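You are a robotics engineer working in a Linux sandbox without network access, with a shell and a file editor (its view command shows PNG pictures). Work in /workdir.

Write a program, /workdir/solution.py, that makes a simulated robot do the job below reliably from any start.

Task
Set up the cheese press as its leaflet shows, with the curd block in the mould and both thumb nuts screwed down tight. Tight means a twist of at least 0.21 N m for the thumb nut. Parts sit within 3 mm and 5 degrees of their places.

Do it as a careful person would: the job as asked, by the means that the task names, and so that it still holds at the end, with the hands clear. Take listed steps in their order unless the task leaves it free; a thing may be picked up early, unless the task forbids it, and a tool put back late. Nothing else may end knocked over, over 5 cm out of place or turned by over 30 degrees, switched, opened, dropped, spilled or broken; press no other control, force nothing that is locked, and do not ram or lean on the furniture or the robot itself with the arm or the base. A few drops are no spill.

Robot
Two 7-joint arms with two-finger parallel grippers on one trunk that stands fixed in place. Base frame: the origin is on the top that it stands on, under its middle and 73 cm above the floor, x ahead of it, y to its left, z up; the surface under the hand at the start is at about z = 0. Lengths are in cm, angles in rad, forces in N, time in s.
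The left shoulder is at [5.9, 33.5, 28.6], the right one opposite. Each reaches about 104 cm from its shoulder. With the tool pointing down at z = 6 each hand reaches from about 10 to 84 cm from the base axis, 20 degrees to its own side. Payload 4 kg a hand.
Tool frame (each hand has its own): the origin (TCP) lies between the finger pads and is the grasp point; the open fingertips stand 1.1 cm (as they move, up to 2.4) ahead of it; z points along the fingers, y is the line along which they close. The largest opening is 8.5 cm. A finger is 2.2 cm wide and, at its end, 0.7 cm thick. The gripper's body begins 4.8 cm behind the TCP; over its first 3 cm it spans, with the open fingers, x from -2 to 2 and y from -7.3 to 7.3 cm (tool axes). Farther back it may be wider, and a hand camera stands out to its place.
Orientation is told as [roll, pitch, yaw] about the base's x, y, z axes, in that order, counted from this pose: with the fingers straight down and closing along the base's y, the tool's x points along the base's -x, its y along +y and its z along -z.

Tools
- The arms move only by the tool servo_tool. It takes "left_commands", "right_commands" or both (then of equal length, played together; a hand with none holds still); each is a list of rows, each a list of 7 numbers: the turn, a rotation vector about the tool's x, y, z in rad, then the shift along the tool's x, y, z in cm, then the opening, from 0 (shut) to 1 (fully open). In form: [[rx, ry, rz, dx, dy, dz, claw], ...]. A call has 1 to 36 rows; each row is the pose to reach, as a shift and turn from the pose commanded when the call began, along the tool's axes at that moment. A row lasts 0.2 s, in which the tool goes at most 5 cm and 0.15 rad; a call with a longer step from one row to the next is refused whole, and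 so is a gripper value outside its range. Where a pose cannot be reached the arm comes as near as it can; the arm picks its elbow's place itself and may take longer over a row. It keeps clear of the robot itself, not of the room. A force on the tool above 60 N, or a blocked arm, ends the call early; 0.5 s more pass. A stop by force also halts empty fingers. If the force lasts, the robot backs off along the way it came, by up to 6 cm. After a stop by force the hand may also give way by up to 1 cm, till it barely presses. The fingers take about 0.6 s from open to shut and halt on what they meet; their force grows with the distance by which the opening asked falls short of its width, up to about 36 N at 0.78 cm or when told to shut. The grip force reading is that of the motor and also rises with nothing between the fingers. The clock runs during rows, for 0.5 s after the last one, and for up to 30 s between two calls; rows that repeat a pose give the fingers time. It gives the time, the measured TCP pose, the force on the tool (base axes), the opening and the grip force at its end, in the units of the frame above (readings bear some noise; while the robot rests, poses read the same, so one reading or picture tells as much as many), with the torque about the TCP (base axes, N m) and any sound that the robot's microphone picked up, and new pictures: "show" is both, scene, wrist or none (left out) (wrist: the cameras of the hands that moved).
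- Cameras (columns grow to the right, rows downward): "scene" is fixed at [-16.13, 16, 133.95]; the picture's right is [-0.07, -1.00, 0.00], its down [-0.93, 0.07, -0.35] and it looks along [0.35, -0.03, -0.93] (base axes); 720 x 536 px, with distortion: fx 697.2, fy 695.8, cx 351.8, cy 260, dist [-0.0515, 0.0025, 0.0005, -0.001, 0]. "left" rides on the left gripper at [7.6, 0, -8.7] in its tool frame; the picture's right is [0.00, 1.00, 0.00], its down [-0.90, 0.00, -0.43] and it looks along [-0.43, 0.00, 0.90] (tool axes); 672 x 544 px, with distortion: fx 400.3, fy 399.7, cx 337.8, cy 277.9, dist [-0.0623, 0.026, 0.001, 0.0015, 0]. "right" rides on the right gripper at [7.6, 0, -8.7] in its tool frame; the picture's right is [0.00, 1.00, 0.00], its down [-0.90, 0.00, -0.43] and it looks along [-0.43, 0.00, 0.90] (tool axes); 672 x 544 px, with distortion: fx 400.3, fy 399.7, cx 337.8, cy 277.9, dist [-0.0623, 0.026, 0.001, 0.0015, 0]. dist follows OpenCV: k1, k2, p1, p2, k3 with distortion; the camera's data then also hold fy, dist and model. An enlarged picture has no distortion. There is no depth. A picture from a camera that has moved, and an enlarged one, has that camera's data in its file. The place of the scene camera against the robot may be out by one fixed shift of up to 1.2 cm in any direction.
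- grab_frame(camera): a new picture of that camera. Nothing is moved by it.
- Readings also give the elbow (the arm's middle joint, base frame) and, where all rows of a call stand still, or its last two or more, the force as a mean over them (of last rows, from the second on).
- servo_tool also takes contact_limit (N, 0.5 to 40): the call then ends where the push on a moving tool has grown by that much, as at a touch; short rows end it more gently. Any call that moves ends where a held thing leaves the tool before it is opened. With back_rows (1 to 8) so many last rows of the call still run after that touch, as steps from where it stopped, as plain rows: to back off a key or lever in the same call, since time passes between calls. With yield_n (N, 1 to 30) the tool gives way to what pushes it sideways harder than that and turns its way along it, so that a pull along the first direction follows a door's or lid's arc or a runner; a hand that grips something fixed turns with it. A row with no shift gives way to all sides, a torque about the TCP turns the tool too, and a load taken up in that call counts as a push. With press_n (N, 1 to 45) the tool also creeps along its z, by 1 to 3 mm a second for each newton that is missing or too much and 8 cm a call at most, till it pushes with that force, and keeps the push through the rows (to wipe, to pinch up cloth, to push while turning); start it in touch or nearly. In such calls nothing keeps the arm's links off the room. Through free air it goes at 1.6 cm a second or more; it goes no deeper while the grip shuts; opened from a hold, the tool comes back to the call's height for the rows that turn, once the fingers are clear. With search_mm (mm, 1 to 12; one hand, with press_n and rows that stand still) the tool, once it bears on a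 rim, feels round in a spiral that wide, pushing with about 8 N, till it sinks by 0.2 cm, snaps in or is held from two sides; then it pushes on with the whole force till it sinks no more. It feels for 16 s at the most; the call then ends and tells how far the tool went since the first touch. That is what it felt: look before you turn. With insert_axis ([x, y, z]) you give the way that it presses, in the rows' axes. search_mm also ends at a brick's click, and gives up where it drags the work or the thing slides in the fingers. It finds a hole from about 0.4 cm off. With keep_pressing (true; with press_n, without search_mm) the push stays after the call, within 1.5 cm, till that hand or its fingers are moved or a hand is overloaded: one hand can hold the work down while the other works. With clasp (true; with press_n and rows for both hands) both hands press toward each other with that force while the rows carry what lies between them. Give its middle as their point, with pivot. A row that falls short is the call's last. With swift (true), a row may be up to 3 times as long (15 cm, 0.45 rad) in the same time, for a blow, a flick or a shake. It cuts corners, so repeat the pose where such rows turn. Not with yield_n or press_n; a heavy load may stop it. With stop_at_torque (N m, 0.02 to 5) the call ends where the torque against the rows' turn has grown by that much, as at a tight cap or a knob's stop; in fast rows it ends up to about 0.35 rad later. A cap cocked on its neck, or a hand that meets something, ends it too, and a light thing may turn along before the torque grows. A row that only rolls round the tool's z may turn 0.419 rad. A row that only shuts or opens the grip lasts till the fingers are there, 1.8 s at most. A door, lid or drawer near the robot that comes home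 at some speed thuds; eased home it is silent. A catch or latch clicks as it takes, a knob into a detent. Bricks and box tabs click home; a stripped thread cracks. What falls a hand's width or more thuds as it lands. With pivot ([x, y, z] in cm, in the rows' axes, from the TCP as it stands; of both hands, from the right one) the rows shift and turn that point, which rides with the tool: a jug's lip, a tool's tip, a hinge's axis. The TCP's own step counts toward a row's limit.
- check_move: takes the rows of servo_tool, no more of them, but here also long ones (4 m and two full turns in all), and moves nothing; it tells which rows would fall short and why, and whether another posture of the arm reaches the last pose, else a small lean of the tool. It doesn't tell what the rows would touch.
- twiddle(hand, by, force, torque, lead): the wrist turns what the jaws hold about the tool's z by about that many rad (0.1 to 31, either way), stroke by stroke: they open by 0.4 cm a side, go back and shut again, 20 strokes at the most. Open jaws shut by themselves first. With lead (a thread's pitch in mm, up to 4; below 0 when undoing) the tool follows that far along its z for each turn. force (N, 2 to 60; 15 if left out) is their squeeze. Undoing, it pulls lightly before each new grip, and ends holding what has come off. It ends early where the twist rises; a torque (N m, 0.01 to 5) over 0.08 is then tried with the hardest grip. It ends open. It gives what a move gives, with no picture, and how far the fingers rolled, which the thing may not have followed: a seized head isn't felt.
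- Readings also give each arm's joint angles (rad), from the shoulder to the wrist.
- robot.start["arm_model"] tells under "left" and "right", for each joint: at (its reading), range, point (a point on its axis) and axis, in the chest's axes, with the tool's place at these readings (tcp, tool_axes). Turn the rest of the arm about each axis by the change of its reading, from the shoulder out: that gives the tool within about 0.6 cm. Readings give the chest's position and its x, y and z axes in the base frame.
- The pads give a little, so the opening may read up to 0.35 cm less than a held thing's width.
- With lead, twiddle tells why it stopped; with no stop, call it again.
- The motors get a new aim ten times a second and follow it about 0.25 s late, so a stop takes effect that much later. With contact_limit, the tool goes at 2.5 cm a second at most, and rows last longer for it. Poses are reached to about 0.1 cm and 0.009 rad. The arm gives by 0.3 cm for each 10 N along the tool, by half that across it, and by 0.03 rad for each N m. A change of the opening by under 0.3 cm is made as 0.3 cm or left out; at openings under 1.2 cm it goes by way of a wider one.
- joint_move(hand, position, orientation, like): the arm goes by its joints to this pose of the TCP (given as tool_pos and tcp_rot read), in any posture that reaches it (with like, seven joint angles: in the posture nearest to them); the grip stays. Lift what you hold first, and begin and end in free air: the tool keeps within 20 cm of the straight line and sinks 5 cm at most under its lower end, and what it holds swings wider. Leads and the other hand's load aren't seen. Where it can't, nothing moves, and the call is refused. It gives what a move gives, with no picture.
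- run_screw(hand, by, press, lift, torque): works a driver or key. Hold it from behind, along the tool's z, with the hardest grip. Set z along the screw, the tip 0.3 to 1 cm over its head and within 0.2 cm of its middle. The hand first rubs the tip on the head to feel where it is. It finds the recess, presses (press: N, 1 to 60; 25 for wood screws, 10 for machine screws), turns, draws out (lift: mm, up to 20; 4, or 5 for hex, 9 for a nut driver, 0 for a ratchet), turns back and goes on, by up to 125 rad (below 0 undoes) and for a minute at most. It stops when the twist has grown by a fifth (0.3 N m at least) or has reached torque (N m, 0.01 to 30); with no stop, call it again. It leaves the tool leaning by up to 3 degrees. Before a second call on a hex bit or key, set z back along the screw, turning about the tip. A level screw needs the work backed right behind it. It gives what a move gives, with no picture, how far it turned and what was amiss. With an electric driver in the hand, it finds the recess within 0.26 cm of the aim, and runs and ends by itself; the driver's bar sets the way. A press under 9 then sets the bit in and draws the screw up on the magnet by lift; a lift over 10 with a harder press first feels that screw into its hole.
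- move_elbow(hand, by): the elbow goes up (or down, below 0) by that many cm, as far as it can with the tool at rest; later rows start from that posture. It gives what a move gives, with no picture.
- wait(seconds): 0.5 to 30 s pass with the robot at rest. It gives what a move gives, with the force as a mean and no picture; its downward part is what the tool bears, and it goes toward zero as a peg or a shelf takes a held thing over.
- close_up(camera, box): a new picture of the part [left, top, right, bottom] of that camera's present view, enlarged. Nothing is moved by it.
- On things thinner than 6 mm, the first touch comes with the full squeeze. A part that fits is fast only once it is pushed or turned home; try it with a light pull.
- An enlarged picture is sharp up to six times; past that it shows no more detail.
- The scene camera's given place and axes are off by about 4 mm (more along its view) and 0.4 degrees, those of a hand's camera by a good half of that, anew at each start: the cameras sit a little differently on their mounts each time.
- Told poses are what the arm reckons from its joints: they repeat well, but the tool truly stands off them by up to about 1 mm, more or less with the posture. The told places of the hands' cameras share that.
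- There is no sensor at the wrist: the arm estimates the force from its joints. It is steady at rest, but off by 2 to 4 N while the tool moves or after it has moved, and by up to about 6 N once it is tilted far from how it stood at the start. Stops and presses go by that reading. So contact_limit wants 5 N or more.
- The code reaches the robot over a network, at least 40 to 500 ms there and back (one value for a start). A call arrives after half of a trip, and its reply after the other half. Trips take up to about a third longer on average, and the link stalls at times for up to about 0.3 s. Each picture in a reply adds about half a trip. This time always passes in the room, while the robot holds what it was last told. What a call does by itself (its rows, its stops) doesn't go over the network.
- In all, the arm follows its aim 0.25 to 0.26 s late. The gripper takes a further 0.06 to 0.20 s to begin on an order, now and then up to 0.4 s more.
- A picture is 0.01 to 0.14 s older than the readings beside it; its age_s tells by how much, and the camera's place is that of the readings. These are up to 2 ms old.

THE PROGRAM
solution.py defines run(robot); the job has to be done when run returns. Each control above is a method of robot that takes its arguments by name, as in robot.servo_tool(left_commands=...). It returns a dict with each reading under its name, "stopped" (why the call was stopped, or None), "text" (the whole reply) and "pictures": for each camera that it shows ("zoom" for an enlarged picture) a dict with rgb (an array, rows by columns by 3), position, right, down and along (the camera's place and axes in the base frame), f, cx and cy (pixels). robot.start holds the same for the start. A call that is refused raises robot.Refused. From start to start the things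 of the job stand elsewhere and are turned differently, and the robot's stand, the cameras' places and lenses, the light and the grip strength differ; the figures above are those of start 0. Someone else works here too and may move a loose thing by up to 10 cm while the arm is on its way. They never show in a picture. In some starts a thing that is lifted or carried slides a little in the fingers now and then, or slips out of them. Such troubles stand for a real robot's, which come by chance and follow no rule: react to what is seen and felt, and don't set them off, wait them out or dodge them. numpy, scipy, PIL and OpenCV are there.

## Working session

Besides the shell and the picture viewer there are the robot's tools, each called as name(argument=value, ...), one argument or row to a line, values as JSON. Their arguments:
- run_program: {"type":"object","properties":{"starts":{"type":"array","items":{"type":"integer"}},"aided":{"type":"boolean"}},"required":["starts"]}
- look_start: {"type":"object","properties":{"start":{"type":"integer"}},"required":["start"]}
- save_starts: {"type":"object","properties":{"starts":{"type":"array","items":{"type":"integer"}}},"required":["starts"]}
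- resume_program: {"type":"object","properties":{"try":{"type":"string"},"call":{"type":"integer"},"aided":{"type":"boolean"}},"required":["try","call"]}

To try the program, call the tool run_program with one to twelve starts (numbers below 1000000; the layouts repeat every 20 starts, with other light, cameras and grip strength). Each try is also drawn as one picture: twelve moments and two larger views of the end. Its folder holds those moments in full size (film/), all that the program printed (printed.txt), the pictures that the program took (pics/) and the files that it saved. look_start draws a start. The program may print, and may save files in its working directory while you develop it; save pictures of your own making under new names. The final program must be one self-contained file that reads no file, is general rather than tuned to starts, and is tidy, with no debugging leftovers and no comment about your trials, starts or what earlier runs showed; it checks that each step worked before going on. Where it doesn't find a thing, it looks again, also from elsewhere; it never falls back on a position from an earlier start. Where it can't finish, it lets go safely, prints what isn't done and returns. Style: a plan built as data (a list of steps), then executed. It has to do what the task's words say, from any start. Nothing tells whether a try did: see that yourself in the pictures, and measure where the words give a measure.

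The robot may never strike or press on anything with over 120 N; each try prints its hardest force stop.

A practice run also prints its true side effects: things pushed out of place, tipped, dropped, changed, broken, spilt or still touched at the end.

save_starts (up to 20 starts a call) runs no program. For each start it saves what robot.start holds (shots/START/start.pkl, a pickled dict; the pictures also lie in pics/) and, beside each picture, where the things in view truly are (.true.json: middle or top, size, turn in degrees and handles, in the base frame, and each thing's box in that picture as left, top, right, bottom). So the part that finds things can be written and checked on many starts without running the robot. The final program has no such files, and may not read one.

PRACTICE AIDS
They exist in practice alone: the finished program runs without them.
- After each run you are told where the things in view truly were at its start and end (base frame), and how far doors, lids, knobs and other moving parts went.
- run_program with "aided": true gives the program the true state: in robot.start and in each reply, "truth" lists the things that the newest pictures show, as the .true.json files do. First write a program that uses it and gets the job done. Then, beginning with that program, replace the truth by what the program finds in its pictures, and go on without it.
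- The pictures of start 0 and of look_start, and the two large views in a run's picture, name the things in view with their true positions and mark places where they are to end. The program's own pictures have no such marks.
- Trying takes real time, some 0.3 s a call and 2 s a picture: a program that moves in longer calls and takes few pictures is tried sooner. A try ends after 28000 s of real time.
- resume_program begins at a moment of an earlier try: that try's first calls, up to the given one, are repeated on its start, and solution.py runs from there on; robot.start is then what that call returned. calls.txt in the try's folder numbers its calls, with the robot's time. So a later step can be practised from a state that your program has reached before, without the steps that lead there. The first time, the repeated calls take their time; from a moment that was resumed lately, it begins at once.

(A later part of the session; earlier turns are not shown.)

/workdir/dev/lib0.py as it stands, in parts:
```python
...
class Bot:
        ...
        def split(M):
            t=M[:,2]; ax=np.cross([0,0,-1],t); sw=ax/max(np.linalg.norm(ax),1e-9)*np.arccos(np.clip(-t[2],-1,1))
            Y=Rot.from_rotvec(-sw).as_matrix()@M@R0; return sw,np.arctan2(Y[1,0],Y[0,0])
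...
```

run_program(
  starts=[316,317,318,319,320,321,322,323,324,325,326,327],
)

```text
start 316: the program ran to its end; ended at 1832 s after 490 calls; force stops 0; side effects: none; picture: runs/054_start316/film.png
truly, at the start (base frame, cm): whey dish middle [44.5, 44.0, 1.9], turned -90.0 degrees; draining stand middle [31.3, 47.2, 2.2], turned 172.0 degrees; cheese mould middle [45.5, 8.5, 3.8], turned -90.0 degrees; curd block middle [48.7, -1.5, 3.0], turned -18.0 degrees; mould lid middle [36.5, 8.5, 2.4], turned -90.0 degrees; pressing block middle [38.4, -4.7, 3.0], turned 43.0 degrees; cross bar middle [25.5, 24.0, 3.0], turned -90.0 degrees; spacer collar middle [30.7, 29.8, 1.6], turned 13.0 degrees; spacer collar middle [17.7, 2.8, 0.6], turned -26.0 degrees; thumb nut middle [30.1, 3.1, 1.8], turned -138.0 degrees; thumb nut middle [23.6, -9.9, 1.2], turned -46.0 degrees; lid middle [66.5, 66.0, 16.7], turned -90.0 degrees; cheese press base middle [40.5, 24.0, 10.3], turned -90.0 degrees; lid middle [66.5, -18.0, 16.7], turned -90.0 degrees; glass storage jar middle [66.5, 66.0, 8.2], turned -90.0 degrees; teal t-shirt middle [38.8, -21.1, 3.2], its own corners (two of the hem, then the upper outer ends) [[30.9, -21.5, 0.1], [38.1, -20.7, 0.1], [43.7, -30.9, 0.1], [33.3, -13.4, 0.1]], the middle of its top edge [47.2, -23.3, 0.5], 20% lying open
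truly, at the end (base frame, cm): whey dish middle [40.5, 23.9, 4.8], turned -74.0 degrees; draining stand middle [40.5, 24.0, 5.5], turned 111.0 degrees; cheese mould middle [40.5, 24.0, 7.6], turned -105.0 degrees; mould lid middle [40.5, 24.1, 10.2], turned -75.0 degrees; pressing block middle [40.4, 24.1, 12.4], turned 73.0 degrees; cross bar middle [40.4, 24.1, 15.2], turned -90.0 degrees; spacer collar middle [40.4, 16.8, 16.7], turned 37.0 degrees; spacer collar middle [40.5, 31.3, 16.6], turned 155.0 degrees; thumb nut middle [40.5, 31.2, 17.9], turned 19.0 degrees; thumb nut middle [40.5, 16.8, 18.0], turned -45.0 degrees; teal t-shirt middle [38.8, -21.1, 3.2], its own corners (two of the hem, then the upper outer ends) [[30.9, -21.5, 0.1], [38.1, -20.7, 0.1], [43.7, -30.9, 0.1], [33.3, -13.4, 0.1]], the middle of its top edge [47.2, -23.3, 0.5], 20% lying open; red napkin middle [36.5, 74.8, 1.7], its own corners [[34.4, 85.2, 0.1], [27.2, 73.5, 0.5], [35.6, 60.4, 2.6], [46.7, 80.4, 0.1]], 35% lying open; lid middle [66.5, 66.0, 16.7], turned -90.0 degrees
thumb nut onto a rod: the thumb nut does not go in
The cheese press is set up and both thumb nuts are tight.

start 317: the program ran to its end; ended at 1336 s after 373 calls; force stops 0; side effects: none; picture: runs/054_start317/film.png
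truly, at the start (base frame, cm): whey dish middle [44.5, 44.0, 1.9], turned -90.0 degrees; draining stand middle [26.8, 45.8, 2.2], turned 132.0 degrees; cheese mould middle [48.0, 6.5, 3.8], turned 104.0 degrees; curd block middle [47.5, -3.7, 3.0], turned 25.0 degrees; mould lid middle [36.5, 8.5, 2.4], turned -90.0 degrees; pressing block middle [39.9, -4.2, 3.0], turned -146.0 degrees; cross bar middle [25.5, 24.0, 3.0], turned -90.0 degrees; spacer collar middle [30.3, 16.2, 1.6], turned 160.0 degrees; spacer collar middle [29.5, 3.5, 1.6], turned -90.0 degrees; thumb nut middle [24.2, 4.0, 1.8], turned -90.0 degrees; thumb nut middle [24.6, -6.9, 1.8], turned 56.0 degrees; teal t-shirt middle [38.8, -21.1, 3.2], its own corners (two of the hem, then the upper outer ends) [[30.9, -21.5, 0.1], [38.1, -20.7, 0.1], [43.7, -30.9, 0.1], [33.3, -13.4, 0.1]], the middle of its top edge [47.2, -23.3, 0.5], 20% lying open; lid middle [66.5, -18.0, 16.7], turned -90.0 degrees; cheese press base middle [40.5, 24.0, 10.3], turned -90.0 degrees; cheese press leaflet middle [64.5, 24.0, 13.3], turned -90.0 degrees; blue work board middle [37.0, 24.0, 1.1], turned -90.0 degrees
truly, at the end (base frame, cm): whey dish middle [40.4, 23.9, 4.8], turned -135.0 degrees; draining stand middle [40.5, 23.9, 5.5], turned 41.0 degrees; cheese mould middle [40.5, 24.0, 7.6], turned 89.0 degrees; mould lid middle [40.6, 24.0, 10.2], turned -75.0 degrees; pressing block middle [40.5, 24.0, 12.4], turned -117.0 degrees; cross bar middle [40.5, 24.0, 15.2], turned -90.0 degrees; spacer collar middle [40.4, 16.8, 16.7], turned -108.0 degrees; spacer collar middle [40.6, 31.2, 16.6], turned -46.0 degrees; thumb nut middle [40.5, 16.8, 18.0], turned -46.0 degrees; thumb nut middle [40.5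, 31.2, 17.9], turned -115.0 degrees; teal t-shirt middle [38.8, -21.1, 3.2], its own corners (two of the hem, then the upper outer ends) [[30.9, -21.5, 0.1], [38.1, -20.7, 0.1], [43.7, -30.9, 0.1], [33.3, -13.4, 0.1]], the middle of its top edge [47.2, -23.3, 0.5], 20% lying open; red napkin middle [36.5, 74.8, 1.7], its own corners [[34.4, 85.2, 0.1], [27.2, 73.5, 0.5], [35.6, 60.4, 2.6], [46.7, 80.4, 0.1]], 35% lying open; lid middle [66.5, 66.0, 16.7], turned -90.0 degrees
The cheese press is set up and both thumb nuts are tight.

start 318: the program ran to its end; ended at 1522 s after 405 calls; force stops 0; side effects: none; picture: runs/054_start318/film.png
truly, at the start (base frame, cm): whey dish middle [47.3, 38.8, 1.9], turned 78.0 degrees; draining stand middle [30.5, 46.8, 2.2], turned -5.0 degrees; cheese mould middle [47.9, 3.8, 3.8], turned -69.0 degrees; curd block middle [53.0, -13.5, 3.0], turned -4.0 degrees; mould lid middle [37.1, 0.4, 2.4], turned -54.0 degrees; pressing block middle [46.2, -11.0, 3.0], turned -105.0 degrees; cross bar middle [25.5, 19.0, 3.0], turned -90.0 degrees; spacer collar middle [26.1, 6.1, 1.6], turned 35.0 degrees; spacer collar middle [29.5, -1.5, 1.6], turned -90.0 degrees; thumb nut middle [24.2, -1.0, 1.8], turned -90.0 degrees; thumb nut middle [19.3, -16.9, 0.8], turned 121.0 degrees; cheese press base middle [40.5, 19.0, 10.3], turned -90.0 degrees; cheese press leaflet middle [64.9, 18.7, 13.3], turned -90.0 degrees; blue work board middle [37.0, 19.0, 1.1], turned -90.0 degrees; teal t-shirt middle [38.8, -26.0, 3.2], its own corners (two of the hem, then the upper outer ends) [[30.9, -26.5, 0.1], [38.1, -25.7, 0.1], [43.7, -35.9, 0.1], [33.3, -18.4, 0.1]], the middle of its top edge [47.2, -28.3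, 0.5], 20% lying open; lid middle [66.5, -23.0, 16.7], turned -90.0 degrees
truly, at the end (base frame, cm): whey dish middle [40.5, 19.0, 4.8], turned 3.0 degrees; draining stand middle [40.6, 19.1, 5.5], turned -65.0 degrees; cheese mould middle [40.5, 19.0, 7.6], turned -69.0 degrees; mould lid middle [40.6, 19.0, 10.2], turned -54.0 degrees; pressing block middle [40.6, 19.0, 12.4], turned -76.0 degrees; cross bar middle [40.4, 19.0, 15.2], turned -90.0 degrees; spacer collar middle [40.6, 11.8, 16.7], turned 6.0 degrees; spacer collar middle [40.4, 26.2, 16.6], turned -45.0 degrees; thumb nut middle [40.5, 11.8, 18.0], turned -60.0 degrees; thumb nut middle [40.5, 26.2, 17.9], turned -160.0 degrees; teal t-shirt middle [38.8, -26.0, 3.2], its own corners (two of the hem, then the upper outer ends) [[30.9, -26.5, 0.1], [38.1, -25.7, 0.1], [43.7, -35.9, 0.1], [33.3, -18.4, 0.1]], the middle of its top edge [47.2, -28.3, 0.5], 20% lying open; red napkin middle [36.5, 69.8, 1.7], its own corners [[34.4, 80.2, 0.1], [27.1, 68.6, 0.5], [35.6, 55.4, 2.6], [46.7, 75.4, 0.1]], 35% lying open; lid middle [66.5, -38.0, 16.7], turned -90.0 degrees; lid middle [66.5, 61.0, 16.7], turned -90.0 degrees; lid middle [66.5, -23.0, 16.7], turned -90.0 degrees; lid middle [66.5, 76.0, 16.7], turned -90.0 degrees
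collar onto a rod: the collar is not between the fingers
The cheese press is set up and both thumb nuts are tight.

start 319: the program ran to its end; ended at 1337 s after 355 calls; force stops 0; side effects: none; picture: runs/054_start319/film.png
truly, at the start (base frame, cm): whey dish middle [43.5, 21.7, 1.9], turned -57.0 degrees; draining stand middle [22.4, 22.9, 2.2], turned 149.0 degrees; cheese mould middle [48.6, -11.3, 3.8], turned -96.0 degrees; curd block middle [47.6, -22.6, 3.0], turned -74.0 degrees; mould lid middle [36.5, -11.5, 2.4], turned -90.0 degrees; pressing block middle [39.0, -22.4, 3.0], turned -36.0 degrees; cross bar middle [25.5, 4.0, 3.0], turned -90.0 degrees; spacer collar middle [21.3, -9.5, 1.6], turned -14.0 degrees; spacer collar middle [31.6, -17.8, 1.6], turned 168.0 degrees; thumb nut middle [15.5, -17.2, 0.8], turned 98.0 degrees; lid middle [66.5, -38.0, 16.7], turned -90.0 degrees; cheese press base middle [40.5, 4.0, 10.3], turned -90.0 degrees; cheese press leaflet middle [64.5, 4.0, 13.3], turned -90.0 degrees; blue work board middle [37.0, 4.0, 1.1], turned -90.0 degrees; teal t-shirt middle [38.8, -41.0, 3.2], its own corners (two of the hem, then the upper outer ends) [[30.9, -41.5, 0.1], [38.1, -40.7, 0.1], [43.7, -50.9, 0.1], [33.3, -33.4, 0.1]], the middle of its top edge [47.2, -43.3, 0.5], 20% lying open; glass storage jar middle [66.5, -38.0, 8.2], turned -90.0 degrees
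truly, at the end (base frame, cm): whey dish middle [40.5, 4.1, 4.8], turned -43.0 degrees; draining stand middle [40.6, 4.0, 5.5], turned 29.0 degrees; cheese mould middle [40.6, 3.9, 7.6], turned -66.0 degrees; mould lid middle [40.5, 4.0, 10.2], turned -59.0 degrees; pressing block middle [40.5, 3.9, 12.4], turned -21.0 degrees; cross bar middle [40.5, 4.1, 15.2], turned -90.0 degrees; spacer collar middle [40.4, -3.2, 16.7], turned 1.0 degrees; spacer collar middle [40.5, 11.3, 16.6], turned -68.0 degrees; thumb nut middle [40.5, -3.2, 18.0], turned 127.0 degrees; thumb nut middle [40.5, 11.2, 17.9], turned -110.0 degrees; teal t-shirt middle [38.8, -41.0, 3.2], its own corners (two of the hem, then the upper outer ends) [[30.9, -41.5, 0.1], [38.1, -40.7, 0.1], [43.7, -50.9, 0.1], [33.3, -33.4, 0.1]], the middle of its top edge [47.2, -43.3, 0.5], 20% lying open; red napkin middle [36.5, 54.8, 1.7], its own corners [[34.4, 65.2, 0.1], [27.1, 53.6, 0.5], [35.6, 40.4, 2.6], [46.7, 60.4, 0.1]], 35% lying open; lid middle [66.5, -38.0, 16.7], turned -90.0 degrees; lid middle [66.5, 61.0, 16.7], turned -90.0 degrees; lid middle [66.5, 46.0, 16.7], turned -90.0 degrees
The cheese press is set up and both thumb nuts are tight.

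start 320: the program ran to its end; ended at 1474 s after 415 calls; force stops 0; side effects: none; picture: runs/054_start320/film.png
truly, at the start (base frame, cm): whey dish middle [46.8, 36.3, 1.9], turned 77.0 degrees; draining stand middle [25.3, 31.6, 2.2], turned 148.0 degrees; cheese mould middle [45.5, -1.5, 3.8], turned -90.0 degrees; curd block middle [40.2, -13.9, 3.0], turned -169.0 degrees; mould lid middle [36.5, -1.5, 2.4], turned -90.0 degrees; pressing block middle [57.5, -15.8, 1.9], turned -104.0 degrees; cross bar middle [25.5, 14.0, 3.0], turned -90.0 degrees; spacer collar middle [13.6, -1.0, 0.6], turned 30.0 degrees; spacer collar middle [29.5, -6.5, 1.6], turned -90.0 degrees; thumb nut middle [17.3, -6.8, 0.8], turned 125.0 degrees; thumb nut middle [18.9, -13.8, 0.8], turned 46.0 degrees; cheese press leaflet middle [64.5, 14.0, 13.3], turned -90.0 degrees; cheese press base middle [40.5, 14.0, 10.3], turned -90.0 degrees; lid middle [66.5, -28.0, 16.7], turned -90.0 degrees; blue work board middle [37.0, 14.0, 1.1], turned -90.0 degrees; teal t-shirt middle [38.8, -31.0, 3.2], its own corners (two of the hem, then the upper outer ends) [[30.9, -31.5, 0.1], [38.1, -30.7, 0.1], [43.7, -40.9, 0.1], [33.3, -23.4, 0.1]], the middle of its top edge [47.2, -33.3, 0.5], 20% lying open
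truly, at the end (base frame, cm): whey dish middle [40.5, 14.0, 4.8], turned 79.0 degrees; draining stand middle [40.6, 14.0, 5.5], turned 44.0 degrees; cheese mould middle [40.6, 14.0, 7.6], turned -76.0 degrees; mould lid middle [40.5, 13.9, 10.2], turned -75.0 degrees; pressing block middle [40.4, 13.9, 12.4], turned -33.0 degrees; cross bar middle [40.5, 14.0, 15.2], turned -90.0 degrees; spacer collar middle [40.5, 21.2, 16.6], turned 52.0 degrees; spacer collar middle [40.5, 6.8, 16.7], turned -53.0 degrees; thumb nut middle [40.5, 6.8, 18.0], turned 107.0 degrees; thumb nut middle [40.5, 21.2, 17.9], turned 147.0 degrees; teal t-shirt middle [38.8, -31.0, 3.2], its own corners (two of the hem, then the upper outer ends) [[30.9, -31.5, 0.1], [38.1, -30.7, 0.1], [43.7, -40.9, 0.1], [33.3, -23.4, 0.1]], the middle of its top edge [47.2, -33.3, 0.5], 20% lying open; red napkin middle [36.5, 64.8, 1.7], its own corners [[34.4, 75.2, 0.1], [27.1, 63.6, 0.5], [35.6, 50.4, 2.6], [46.7, 70.4, 0.1]], 35% lying open; lid middle [66.5, 56.0, 16.7], turned -90.0 degrees; lid middle [66.5, -43.0, 16.7], turned -90.0 degrees; lid middle [66.5, -28.0, 16.7], turned -90.0 degrees; lid middle [66.5, 71.0, 16.7], turned -90.0 degrees
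whey dish between the pins of the base: the whey dish is not between the fingers
The cheese press is set up and both thumb nuts are tight.

start 321: the program ran to its end; ended at 1449 s after 399 calls; force stops 0; side effects: none; picture: runs/054_start321/film.png
truly, at the start (base frame, cm): whey dish middle [36.2, 45.7, 1.9], turned -80.0 degrees; draining stand middle [22.6, 44.5, 2.2], turned 66.0 degrees; cheese mould middle [47.9, 7.9, 3.8], turned -56.0 degrees; curd block middle [42.4, -2.8, 3.0], turned -170.0 degrees; mould lid middle [36.5, 8.5, 2.4], turned -90.0 degrees; pressing block middle [34.2, -5.6, 3.0], turned 6.0 degrees; cross bar middle [25.5, 24.0, 3.0], turned -90.0 degrees; spacer collar middle [30.2, 35.3, 1.6], turned -77.0 degrees; spacer collar middle [29.5, 3.5, 1.6], turned -90.0 degrees; thumb nut middle [20.9, 3.3, 1.8], turned -40.0 degrees; thumb nut middle [19.5, -7.3, 0.9], turned 107.0 degrees; cheese press base middle [40.5, 24.0, 10.3], turned -90.0 degrees; blue work board middle [37.0, 24.0, 1.1], turned -90.0 degrees; teal t-shirt middle [38.8, -21.0, 3.2], its own corners (two of the hem, then the upper outer ends) [[30.9, -21.5, 0.1], [38.1, -20.7, 0.1], [43.7, -30.9, 0.1], [33.3, -13.4, 0.1]], the middle of its top edge [47.2, -23.3, 0.5], 20% lying open; cheese press leaflet middle [64.5, 24.0, 13.3], turned -90.0 degrees; lid middle [66.5, -18.0, 16.7], turned -90.0 degrees
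truly, at the end (base frame, cm): whey dish middle [40.4, 23.9, 4.8], turned -94.0 degrees; draining stand middle [40.5, 23.9, 5.5], turned 94.0 degrees; cheese mould middle [40.4, 23.9, 7.6], turned 17.0 degrees; mould lid middle [40.5, 23.9, 10.2], turned 18.0 degrees; pressing block middle [40.5, 24.0, 12.4], turned 125.0 degrees; cross bar middle [40.4, 24.1, 15.2], turned -91.0 degrees; spacer collar middle [40.4, 16.8, 16.7], turned -135.0 degrees; spacer collar middle [40.5, 31.3, 16.6], turned -46.0 degrees; thumb nut middle [40.5, 31.2, 17.9], turned 144.0 degrees; thumb nut middle [40.4, 16.8, 18.0], turned -60.0 degrees; teal t-shirt middle [38.8, -21.0, 3.2], its own corners (two of the hem, then the upper outer ends) [[30.9, -21.5, 0.1], [38.1, -20.7, 0.1], [43.7, -30.9, 0.1], [33.3, -13.4, 0.1]], the middle of its top edge [47.2, -23.3, 0.5], 20% lying open; red napkin middle [36.5, 74.8, 1.7], its own corners [[34.4, 85.2, 0.1], [27.1, 73.6, 0.5], [35.6, 60.4, 2.6], [46.7, 80.4, 0.1]], 35% lying open; lid middle [66.5, -33.0, 16.7], turned -90.0 degrees; lid middle [66.5, 66.0, 16.7], turned -90.0 degrees
The cheese press is set up and both thumb nuts are tight.

start 322: the program ran to its end; ended at 1541 s after 381 calls; force stops 0; side effects: none; picture: runs/054_start322/film.png
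truly, at the start (base frame, cm): whey dish middle [45.6, 36.3, 1.9], turned 5.0 degrees; draining stand middle [25.4, 32.4, 2.2], turned 150.0 degrees; cheese mould middle [49.6, -0.6, 3.8], turned -164.0 degrees; curd block middle [44.0, -15.9, 3.0], turned 88.0 degrees; mould lid middle [36.5, -1.5, 2.4], turned -90.0 degrees; pressing block middle [32.8, -11.9, 3.0], turned 116.0 degrees; cross bar middle [25.5, 14.0, 3.0], turned -90.0 degrees; spacer collar middle [30.7, -6.9, 1.6], turned 178.0 degrees; thumb nut middle [24.2, -6.0, 1.8], turned -90.0 degrees; thumb nut middle [15.1, -12.6, 0.8], turned 159.0 degrees; lid middle [66.5, -28.0, 16.7], turned -90.0 degrees; teal t-shirt middle [38.8, -31.1, 3.2], its own corners (two of the hem, then the upper outer ends) [[30.9, -31.5, 0.1], [38.1, -30.7, 0.1], [43.7, -40.9, 0.1], [33.3, -23.4, 0.1]], the middle of its top edge [47.2, -33.3, 0.5], 20% lying open; cheese press base middle [40.5, 14.0, 10.3], turned -90.0 degrees; blue work board middle [37.0, 14.0, 1.1], turned -90.0 degrees; glass storage jar middle [66.5, -28.0, 8.2], turned -90.0 degrees; cheese press leaflet middle [64.5, 14.0, 13.3], turned -90.0 degrees
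truly, at the end (base frame, cm): whey dish middle [40.4, 14.0, 4.8], turned 5.0 degrees; draining stand middle [40.4, 14.0, 5.5], turned 15.0 degrees; cheese mould middle [40.5, 14.1, 7.6], turned -148.0 degrees; mould lid middle [40.4, 14.0, 10.2], turned -44.0 degrees; pressing block middle [40.4, 14.0, 12.4], turned 41.0 degrees; cross bar middle [40.4, 14.0, 15.2], turned -90.0 degrees; spacer collar middle [40.5, 21.2, 16.6], turned -128.0 degrees; spacer collar middle [40.4, 6.8, 16.7], turned -148.0 degrees; thumb nut middle [40.5, 6.8, 18.0], turned -60.0 degrees; thumb nut middle [40.5, 21.2, 17.9], turned -26.0 degrees; teal t-shirt middle [38.8, -31.1, 3.2], its own corners (two of the hem, then the upper outer ends) [[30.9, -31.5, 0.1], [38.1, -30.7, 0.1], [43.7, -40.9, 0.1], [33.3, -23.4, 0.1]], the middle of its top edge [47.2, -33.3, 0.5], 20% lying open; red napkin middle [36.5, 64.8, 1.7], its own corners [[34.4, 75.2, 0.1], [27.2, 63.5, 0.5], [35.6, 50.4, 2.6], [46.7, 70.4, 0.1]], 35% lying open; lid middle [66.5, -43.0, 16.7], turned -90.0 degrees; lid middle [66.5, -28.0, 16.7], turned -90.0 degrees
The cheese press is set up and both thumb nuts are tight.

start 323: the program ran to its end; ended at 1541 s after 420 calls; force stops 0; side effects: none; picture: runs/054_start323/film.png
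truly, at the start (base frame, cm): whey dish middle [44.5, 34.0, 1.9], turned -90.0 degrees; draining stand middle [27.5, 34.8, 2.2], turned -7.0 degrees; cheese mould middle [48.9, -2.6, 3.8], turned -27.0 degrees; curd block middle [36.1, -14.0, 3.0], turned 166.0 degrees; mould lid middle [37.4, -4.7, 2.4], turned 8.0 degrees; pressing block middle [53.2, -14.9, 3.0], turned -166.0 degrees; cross bar middle [25.5, 14.0, 3.0], turned -90.0 degrees; spacer collar middle [14.2, 5.8, 0.6], turned -81.0 degrees; spacer collar middle [13.1, -6.6, 0.6], turned -115.0 degrees; thumb nut middle [25.0, -7.4, 1.8], turned 93.0 degrees; thumb nut middle [17.3, -20.1, 0.8], turned -107.0 degrees; lid middle [66.5, -28.0, 16.7], turned -90.0 degrees; cheese press leaflet middle [64.5, 14.0, 13.3], turned -90.0 degrees; teal t-shirt middle [38.8, -31.1, 3.2], its own corners (two of the hem, then the upper outer ends) [[30.9, -31.5, 0.1], [38.1, -30.7, 0.1], [43.7, -40.9, 0.1], [33.3, -23.4, 0.1]], the middle of its top edge [47.2, -33.3, 0.5], 20% lying open; cheese press base middle [40.5, 14.0, 10.3], turned -90.0 degrees; glass storage jar middle [66.5, -28.0, 8.2], turned -90.0 degrees
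truly, at the end (base frame, cm): whey dish middle [40.4, 13.9, 4.8], turned -90.0 degrees; draining stand middle [40.5, 14.0, 5.5], turned -130.0 degrees; cheese mould middle [40.4, 13.9, 7.6], turned -28.0 degrees; mould lid middle [40.5, 13.9, 10.2], turned 24.0 degrees; pressing block middle [40.4, 13.9, 12.4], turned -167.0 degrees; cross bar middle [40.4, 14.1, 15.2], turned -90.0 degrees; spacer collar middle [40.4, 6.7, 16.7], turned -99.0 degrees; spacer collar middle [40.5, 21.3, 16.6], turned -55.0 degrees; thumb nut middle [40.4, 6.8, 18.0], turned 143.0 degrees; thumb nut middle [40.4, 21.2, 17.9], turned -89.0 degrees; teal t-shirt middle [38.8, -31.1, 3.2], its own corners (two of the hem, then the upper outer ends) [[30.9, -31.5, 0.1], [38.1, -30.7, 0.1], [43.7, -40.9, 0.1], [33.3, -23.4, 0.1]], the middle of its top edge [47.2, -33.3, 0.5], 20% lying open; red napkin middle [36.5, 64.8, 1.7], its own corners [[34.4, 75.2, 0.1], [27.2, 63.5, 0.5], [35.6, 50.4, 2.6], [46.7, 70.4, 0.1]], 35% lying open; lid middle [66.5, 56.0, 16.7], turned -90.0 degrees; lid middle [66.5, 71.0, 16.7], turned -90.0 degrees
thumb nut onto a rod: the left hand was stopped: stopped in row 8 (left hand): the held thing left the tool; the commanded pose is now the measured one
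The cheese press is set up and both thumb nuts are tight.

start 324: the program ran to its end; ended at 1463 s after 385 calls; force stops 0; side effects: none; picture: runs/054_start324/film.png
truly, at the start (base frame, cm): whey dish middle [39.5, 29.0, 1.9], turned -90.0 degrees; draining stand middle [23.1, 34.8, 2.2], turned 168.0 degrees; cheese mould middle [42.3, -9.5, 3.8], turned -147.0 degrees; curd block middle [39.1, -18.2, 3.0], turned -166.0 degrees; mould lid middle [31.5, -6.5, 2.4], turned -90.0 degrees; pressing block middle [29.6, -14.3, 3.0], turned 104.0 degrees; cross bar middle [20.5, 9.0, 3.0], turned -90.0 degrees; spacer collar middle [25.1, -8.8, 1.6], turned 171.0 degrees; spacer collar middle [19.1, -10.7, 1.6], turned -57.0 degrees; thumb nut middle [12.5, -11.7, 0.8], turned 102.0 degrees; thumb nut middle [14.7, -17.2, 1.0], turned 22.0 degrees; lid middle [61.5, -33.0, 16.7], turned -90.0 degrees; cheese press leaflet middle [59.5, 9.0, 13.3], turned -90.0 degrees; lid middle [61.5, 51.0, 16.7], turned -90.0 degrees; cheese press base middle [35.5, 9.0, 10.3], turned -90.0 degrees; glass storage jar middle [61.5, -33.0, 8.2], turned -90.0 degrees
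truly, at the end (base frame, cm): whey dish middle [35.4, 9.0, 4.8], turned -90.0 degrees; draining stand middle [35.5, 9.0, 5.5], turned 47.0 degrees; cheese mould middle [35.6, 9.2, 7.6], turned -131.0 degrees; mould lid middle [35.5, 9.0, 10.2], turned -60.0 degrees; pressing block middle [35.5, 9.1, 12.4], turned -136.0 degrees; cross bar middle [35.5, 9.1, 15.2], turned -90.0 degrees; spacer collar middle [35.4, 1.8, 16.7], turned -173.0 degrees; thumb nut middle [35.5, 16.2, 17.9], turned -125.0 degrees; thumb nut middle [35.5, 1.8, 18.0], turned 156.0 degrees; teal t-shirt middle [33.8, -36.0, 3.2], its own corners (two of the hem, then the upper outer ends) [[25.9, -36.5, 0.1], [33.1, -35.7, 0.1], [38.7, -45.9, 0.1], [28.3, -28.4, 0.1]], the middle of its top edge [42.2, -38.3, 0.5], 20% lying open; red napkin middle [31.5, 59.8, 1.7], its own corners [[29.4, 70.2, 0.1], [22.1, 58.6, 0.5], [30.6, 45.4, 2.6], [41.7, 65.4, 0.1]], 35% lying open; lid middle [61.5, -33.0, 16.7], turned -90.0 degrees; glass storage jar middle [61.5, -33.0, 8.2], turned -90.0 degrees; glass storage jar middle [61.5, -48.0, 8.2], turned -90.0 degrees
The cheese press is set up and both thumb nuts are tight.

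start 325: the program ran to its end; ended at 1686 s after 431 calls; force stops 0; side effects: none; picture: runs/054_start325/film.png
truly, at the start (base frame, cm): whey dish middle [39.5, 29.0, 1.9], turned -90.0 degrees; draining stand middle [21.9, 31.0, 2.2], turned -90.0 degrees; cheese mould middle [40.5, -6.5, 3.8], turned -90.0 degrees; curd block middle [36.2, -17.6, 3.0], turned 123.0 degrees; mould lid middle [31.5, -6.5, 2.4], turned -90.0 degrees; pressing block middle [52.6, -15.6, 1.9], turned 95.0 degrees; cross bar middle [20.5, 9.0, 3.0], turned -90.0 degrees; spacer collar middle [22.6, -6.1, 1.6], turned 162.0 degrees; spacer collar middle [24.5, -11.5, 1.6], turned -90.0 degrees; thumb nut middle [11.8, -11.3, 0.8], turned 7.0 degrees; lid middle [61.5, -33.0, 16.7], turned -90.0 degrees; glass storage jar middle [61.5, -33.0, 8.2], turned -90.0 degrees; lid middle [61.5, -48.0, 16.7], turned -90.0 degrees; teal t-shirt middle [33.8, -36.0, 3.2], its own corners (two of the hem, then the upper outer ends) [[25.9, -36.5, 0.1], [33.1, -35.7, 0.1], [38.7, -45.9, 0.1], [28.3, -28.4, 0.1]], the middle of its top edge [42.2, -38.3, 0.5], 20% lying open; cheese press base middle [35.5, 9.0, 10.3], turned -90.0 degrees; cheese press leaflet middle [59.5, 9.0, 13.3], turned -90.0 degrees
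truly, at the end (base frame, cm): whey dish middle [35.4, 9.1, 4.8], turned -83.0 degrees; draining stand middle [35.4, 9.0, 5.5], turned 131.0 degrees; cheese mould middle [35.4, 9.1, 7.6], turned -75.0 degrees; mould lid middle [35.5, 9.0, 10.2], turned -45.0 degrees; pressing block middle [35.4, 8.9, 12.4], turned 101.0 degrees; cross bar middle [35.5, 9.1, 15.2], turned -91.0 degrees; spacer collar middle [35.4, 1.8, 16.7], turned 175.0 degrees; spacer collar middle [35.5, 16.2, 16.6], turned -57.0 degrees; thumb nut middle [35.5, 1.8, 18.0], turned -7.0 degrees; thumb nut middle [35.5, 16.2, 17.9], turned 124.0 degrees; teal t-shirt middle [33.8, -36.0, 3.2], its own corners (two of the hem, then the upper outer ends) [[25.9, -36.5, 0.1], [33.1, -35.7, 0.1], [38.7, -45.9, 0.1], [28.3, -28.4, 0.1]], the middle of its top edge [42.2, -38.3, 0.5], 20% lying open; lid middle [61.5, -33.0, 16.7], turned -90.0 degrees; glass storage jar middle [61.5, -33.0, 8.2], turned -90.0 degrees; glass storage jar middle [61.5, -48.0, 8.2], turned -90.0 degrees
thumb nut onto a rod: the thumb nut is not between the fingers
The cheese press is set up and both thumb nuts are tight.

start 326: the program ran to its end; ended at 1452 s after 408 calls; force stops 0; side effects: none; picture: runs/054_start326/film.png
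truly, at the start (base frame, cm): whey dish middle [46.7, 41.9, 1.9], turned 1.0 degrees; draining stand middle [29.8, 53.3, 2.2], turned 29.0 degrees; cheese mould middle [44.4, 6.3, 3.8], turned -170.0 degrees; curd block middle [51.2, -4.7, 3.0], turned 17.0 degrees; mould lid middle [36.5, 8.5, 2.4], turned -90.0 degrees; pressing block middle [40.4, -1.5, 3.0], turned 134.0 degrees; cross bar middle [25.5, 24.0, 3.0], turned -90.0 degrees; spacer collar middle [23.8, 10.4, 1.6], turned 25.0 degrees; spacer collar middle [29.5, 3.5, 1.6], turned -90.0 degrees; thumb nut middle [24.2, 4.0, 1.8], turned -90.0 degrees; thumb nut middle [16.7, 2.1, 0.8], turned -138.0 degrees; lid middle [66.5, 66.0, 16.7], turned -90.0 degrees; cheese press base middle [40.5, 24.0, 10.3], turned -90.0 degrees; blue work board middle [37.0, 24.0, 1.1], turned -90.0 degrees; teal t-shirt middle [38.8, -21.0, 3.2], its own corners (two of the hem, then the upper outer ends) [[30.9, -21.5, 0.1], [38.1, -20.7, 0.1], [43.7, -30.9, 0.1], [33.3, -13.4, 0.1]], the middle of its top edge [47.2, -23.3, 0.5], 20% lying open; lid middle [66.5, -18.0, 16.7], turned -90.0 degrees
truly, at the end (base frame, cm): whey dish middle [40.5, 24.0, 4.8], turned -75.0 degrees; draining stand middle [40.6, 24.1, 5.5], turned -45.0 degrees; cheese mould middle [40.6, 24.0, 7.6], turned -172.0 degrees; mould lid middle [40.4, 24.0, 10.2], turned -60.0 degrees; pressing block middle [40.5, 24.0, 12.4], turned 134.0 degrees; cross bar middle [40.5, 24.0, 15.2], turned -90.0 degrees; spacer collar middle [40.4, 16.9, 16.7], turned -60.0 degrees; spacer collar middle [40.4, 31.3, 16.6], turned -45.0 degrees; thumb nut middle [40.5, 31.3, 17.9], turned 93.0 degrees; thumb nut middle [40.5, 16.9, 18.0], turned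 -48.0 degrees; teal t-shirt middle [38.8, -21.0, 3.2], its own corners (two of the hem, then the upper outer ends) [[30.9, -21.5, 0.1], [38.1, -20.7, 0.1], [43.7, -30.9, 0.1], [33.3, -13.4, 0.1]], the middle of its top edge [47.2, -23.3, 0.5], 20% lying open; red napkin middle [36.5, 74.8, 1.7], its own corners [[34.4, 85.2, 0.1], [27.1, 73.6, 0.5], [35.6, 60.4, 2.6], [46.7, 80.4, 0.1]], 35% lying open; lid middle [66.5, 66.0, 16.7], turned -90.0 degrees
lid onto the curd: the lid is not between the fingers
The cheese press is set up and both thumb nuts are tight.

start 327: the program ran to its end; ended at 1462 s after 396 calls; force stops 0; side effects: none; picture: runs/054_start327/film.png
truly, at the start (base frame, cm): whey dish middle [47.7, 29.6, 1.9], turned -10.0 degrees; draining stand middle [28.5, 33.0, 2.2], turned -108.0 degrees; cheese mould middle [45.5, -6.5, 3.8], turned -90.0 degrees; curd block middle [34.6, -19.6, 3.0], turned -12.0 degrees; mould lid middle [36.5, -6.5, 2.4], turned -90.0 degrees; pressing block middle [56.8, -20.4, 1.9], turned 78.0 degrees; cross bar middle [25.5, 9.0, 3.0], turned -90.0 degrees; spacer collar middle [31.3, -5.5, 1.6], turned -94.0 degrees; spacer collar middle [29.5, -11.5, 1.6], turned -90.0 degrees; thumb nut middle [24.2, -11.0, 1.8], turned -90.0 degrees; thumb nut middle [17.4, -17.9, 0.8], turned -117.0 degrees; lid middle [66.5, -33.0, 16.7], turned -90.0 degrees; glass storage jar middle [66.5, -33.0, 8.2], turned -90.0 degrees; teal t-shirt middle [38.8, -36.0, 3.2], its own corners (two of the hem, then the upper outer ends) [[30.9, -36.5, 0.1], [38.1, -35.7, 0.1], [43.7, -45.9, 0.1], [33.3, -28.4, 0.1]], the middle of its top edge [47.2, -38.3, 0.5], 20% lying open; lid middle [66.5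, -48.0, 16.7], turned -90.0 degrees; cheese press base middle [40.5, 9.0, 10.3], turned -90.0 degrees
truly, at the end (base frame, cm): whey dish middle [40.5, 8.9, 4.8], turned -40.0 degrees; draining stand middle [40.6, 9.0, 5.5], turned -108.0 degrees; cheese mould middle [40.5, 9.0, 7.6], turned -90.0 degrees; mould lid middle [40.5, 9.0, 10.2], turned -60.0 degrees; pressing block middle [40.4, 9.0, 12.4], turned 168.0 degrees; cross bar middle [40.4, 9.0, 15.2], turned -90.0 degrees; spacer collar middle [40.4, 1.8, 16.7], turned -120.0 degrees; thumb nut middle [40.4, 1.8, 18.0], turned -75.0 degrees; thumb nut middle [40.5, 16.2, 17.9], turned -7.0 degrees; teal t-shirt middle [38.8, -36.0, 3.2], its own corners (two of the hem, then the upper outer ends) [[30.9, -36.5, 0.1], [38.1, -35.7, 0.1], [43.7, -45.9, 0.1], [33.3, -28.4, 0.1]], the middle of its top edge [47.2, -38.3, 0.5], 20% lying open; red napkin middle [36.5, 59.8, 1.7], its own corners [[34.4, 70.2, 0.1], [27.1, 58.6, 0.5], [35.6, 45.4, 2.6], [46.7, 65.4, 0.1]], 35% lying open; lid middle [66.5, 51.0, 16.7], turned -90.0 degrees; lid middle [66.5, 66.0, 16.7], turned -90.0 degrees
The cheese press is set up and both thumb nuts are tight.
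```

```bash
cd /workdir && cmp solution.py dev/final_v3.py && echo same; cat dev/rep.py | head -40; ls runs/054_start316; python dev/rep.py 054 2>&1 | tail -30
```

```text
same
"""short report per run: troubles, retries, worst errors"""
import sys,glob,re,os
for run in sorted((r for a in sys.argv[1:] for r in glob.glob(f'/workdir/runs/{a}*')),key=lambda r:(r.split('/')[-1][:3],int(r.split('start')[-1]))):
    if not os.path.exists(run+'/log.txt'): continue
    L=open(run+'/log.txt').read().split('\n'); out=[]; cur=''
    for l in L:
        n=l[1:].split(' ')[0]
        if 'CHOOSE' in l:
            cur=l.split('CHOOSE ')[1].split(' ')[0]
            if 'RELAY' in l: out.append(f'{n}:relay-{cur}')
        if 'TROUBLE' in l: out.append(f"{n}:!{cur}:"+re.sub(r' [\d.]+(\([\d.]+\))?/.*','',l.split('TROUBLE in ')[1]).replace('the ','').replace('stopped in row','')[:70])
        m=re.search(r'lower left ([-\d.]+)',l)
        if m and float(m[1])>0.3: out.append(f'{n}:blocked-{cur}({m[1]})')
        if 'take False' in l: out.append(f'{n}:replan-{cur}')
        if 'REACH' in l: out.append(f'{n}:REACH')
        if 'SOUND' in l: out.append(f'{n}:'+l.split('SOUND')[1][:50])
        if 'STOP' in l and 'asked' not in l and 'left the tool' not in l: out.append(f'{n}:'+l.split('STOP')[1][:80])
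        if 'follow False' in l: out.append(f'{n}:lost-'+l.split('False ')[1].split(' at')[0])
    tw=[l.split()[-1:-3:-1] for l in L if ' twist ' in l and 'STOP' not in l and 'TROUBLE' not in l]
    print(os.path.basename(run),L[-2].split(']')[0][1:],'|',' '.join(out),'| tw',' '.join(f'{float(a):.1f}{"T"*(b=="True")}' for a,b in tw[6:]))
calls.txt
film
film.png
pics
printed.txt
solution.py
```

View /workdir/runs/054_start316/film.png

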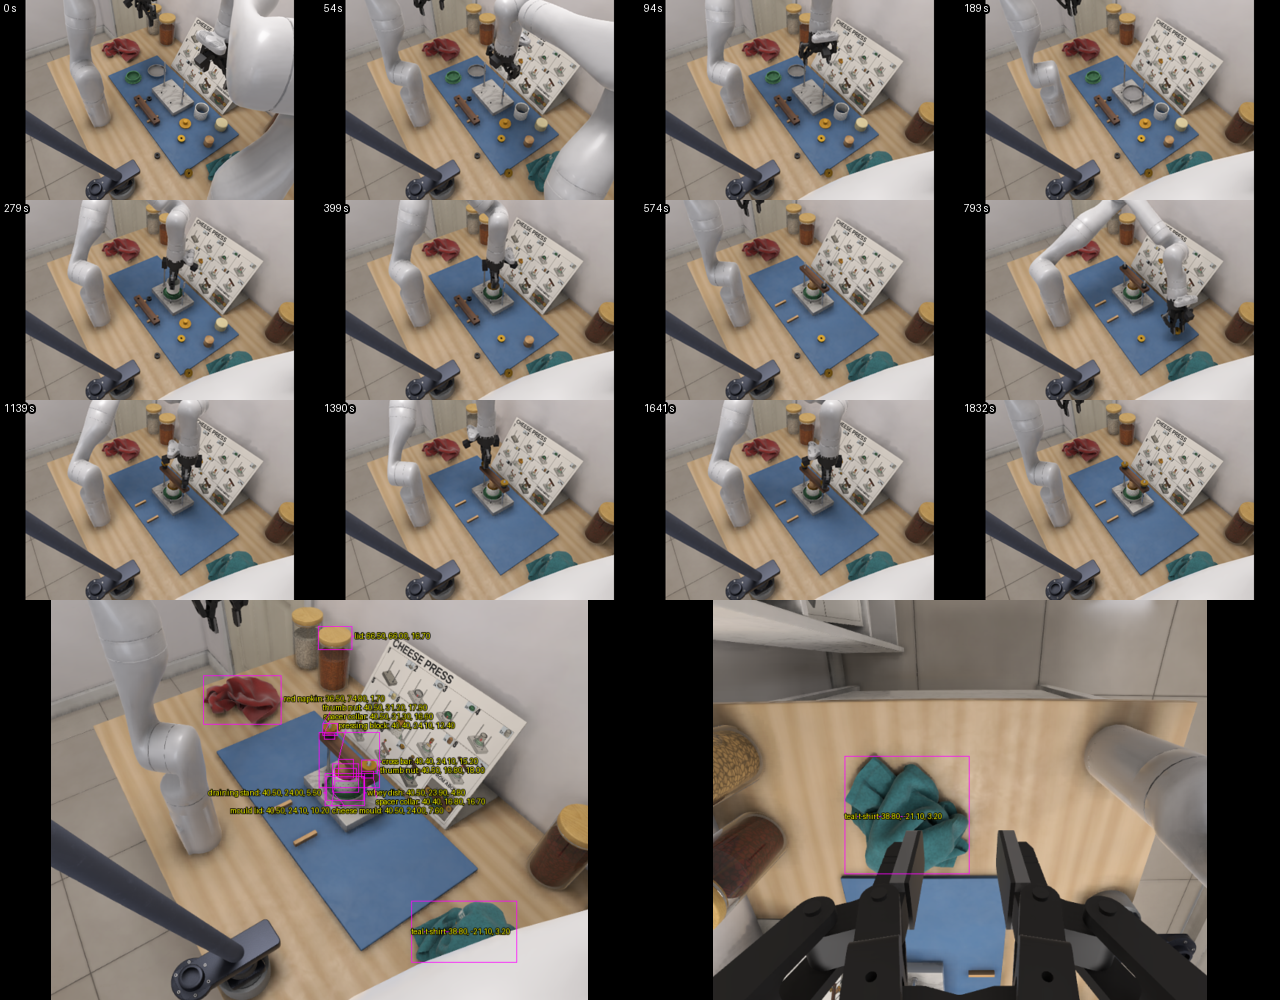

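```bash
cd /workdir && tail -12 runs/054_start316/calls.txt | cut -c1-260; echo; for r in runs/054_start*; do echo -n "$r: "; grep twiddle $r/calls.txt | wc -l; done; cat runs/054_start323/printed.txt
```

```text
479 1758.5 s joint_move
480 1765.1 s servo_tool
481 1766.5 s servo_tool
482 1767.0 s grab_frame
483 1768.9 s servo_tool
484 1772.1 s servo_tool
485 1773.5 s servo_tool
486 1787.7 s twiddle
487 1801.0 s twiddle
488 1822.8 s twiddle
489 1825.2 s servo_tool
490 1832.2 s servo_tool

runs/054_start316: 21
runs/054_start317: 20
runs/054_start318: 20
runs/054_start319: 20
runs/054_start320: 20
runs/054_start321: 20
runs/054_start322: 21
runs/054_start323: 20
runs/054_start324: 20
runs/054_start325: 21
runs/054_start326: 20
runs/054_start327: 20
thumb nut onto a rod: the left hand was stopped: stopped in row 8 (left hand): the held thing left the tool; the commanded pose is now the measured one
The cheese press is set up and both thumb nuts are tight.
```

```bash
cd /workdir && python - <<'E'
import glob,os
from PIL import Image, ImageDraw
tiles=[]
for r in sorted(glob.glob('runs/054_start*')):
    f=sorted(glob.glob(r+'/pics/*_left.png')+glob.glob(r+'/pics/*_right.png'),key=lambda f:int(os.path.basename(f).split('_')[0]))
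    fl=sorted(glob.glob(r+'/film/*'))
    if not tiles: print(fl,f[-2:])
    im=Image.open([x for x in fl if x.endswith(('png','jpg'))][-1]).convert('RGB'); w,h=im.size
    im=im.crop((int(w*.25),int(h*.12),int(w*.9),int(h*.9))).resize((400,356)); ImageDraw.Draw(im).text((4,4),r[-3:],fill='yellow'); tiles.append(im)
S=Image.new('RGB',(1600,1068))
for i,t in enumerate(tiles): S.paste(t,(i%4*400,i//4*356))
S.save('dev/ends054.png')
E
```

```text
['runs/054_start316/film/00_0s.png', 'runs/054_start316/film/01_54s.png', 'runs/054_start316/film/02_94s.png', 'runs/054_start316/film/03_189s.png', 'runs/054_start316/film/04_279s.png', 'runs/054_start316/film/05_399s.png', 'runs/054_start316/film/06_574s.png', 'runs/054_start316/film/07_793s.png', 'runs/054_start316/film/08_1139s.png', 'runs/054_start316/film/09_1390s.png', 'runs/054_start316/film/10_1641s.png', 'runs/054_start316/film/11_1832s.png'] ['runs/054_start316/pics/523_left.png', 'runs/054_start316/pics/537_left.png']
```

View /workdir/dev/ends054.png

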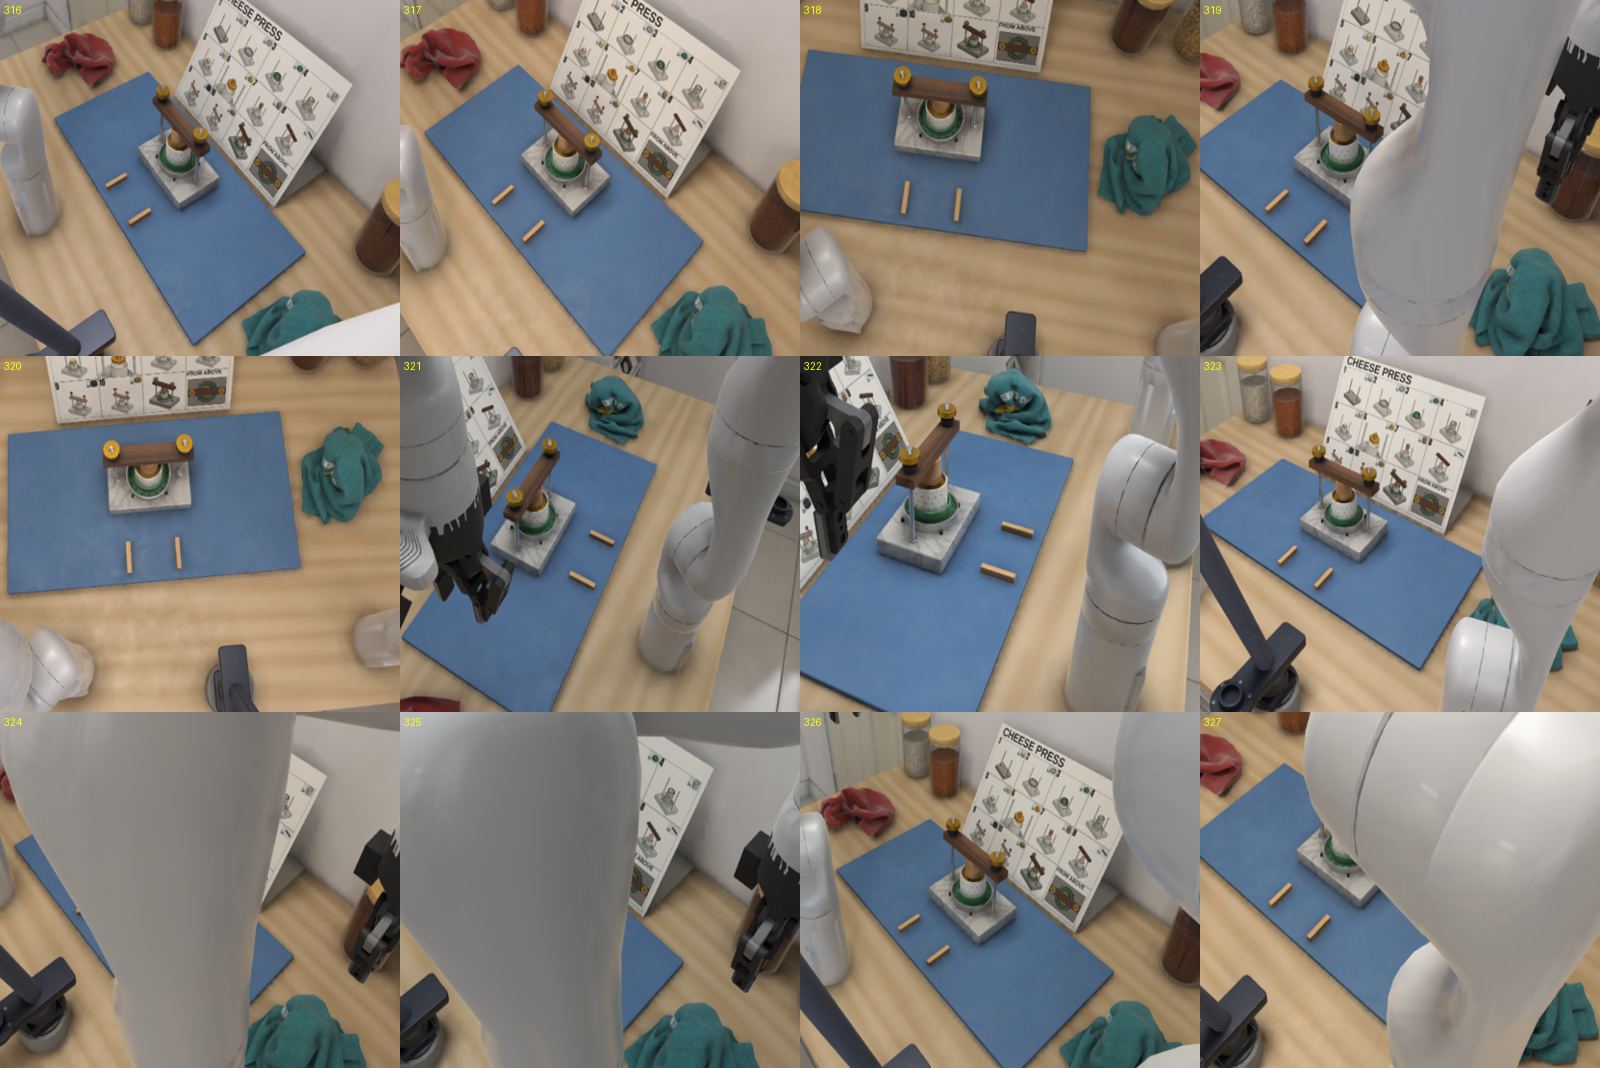

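```bash
cd /workdir && python - <<'E'
import glob,os
from PIL import Image, ImageDraw
S=Image.new('RGB',(1600,972))
for k,n in enumerate((324,325,327)):
    r=f'runs/054_start{n}'
    f=sorted(glob.glob(r+'/pics/*_left.png')+glob.glob(r+'/pics/*_right.png'),key=lambda f:int(os.path.basename(f).split('_')[0]))
    for i,x in enumerate(f[-4:]):
        im=Image.open(x).convert('RGB').resize((400,324)); ImageDraw.Draw(im).text((4,4),f'{n} {os.path.basename(x)}',fill='yellow'); S.paste(im,(i*400,k*324))
S.save('dev/hand054.png')
E
```

```text
(no output)
```

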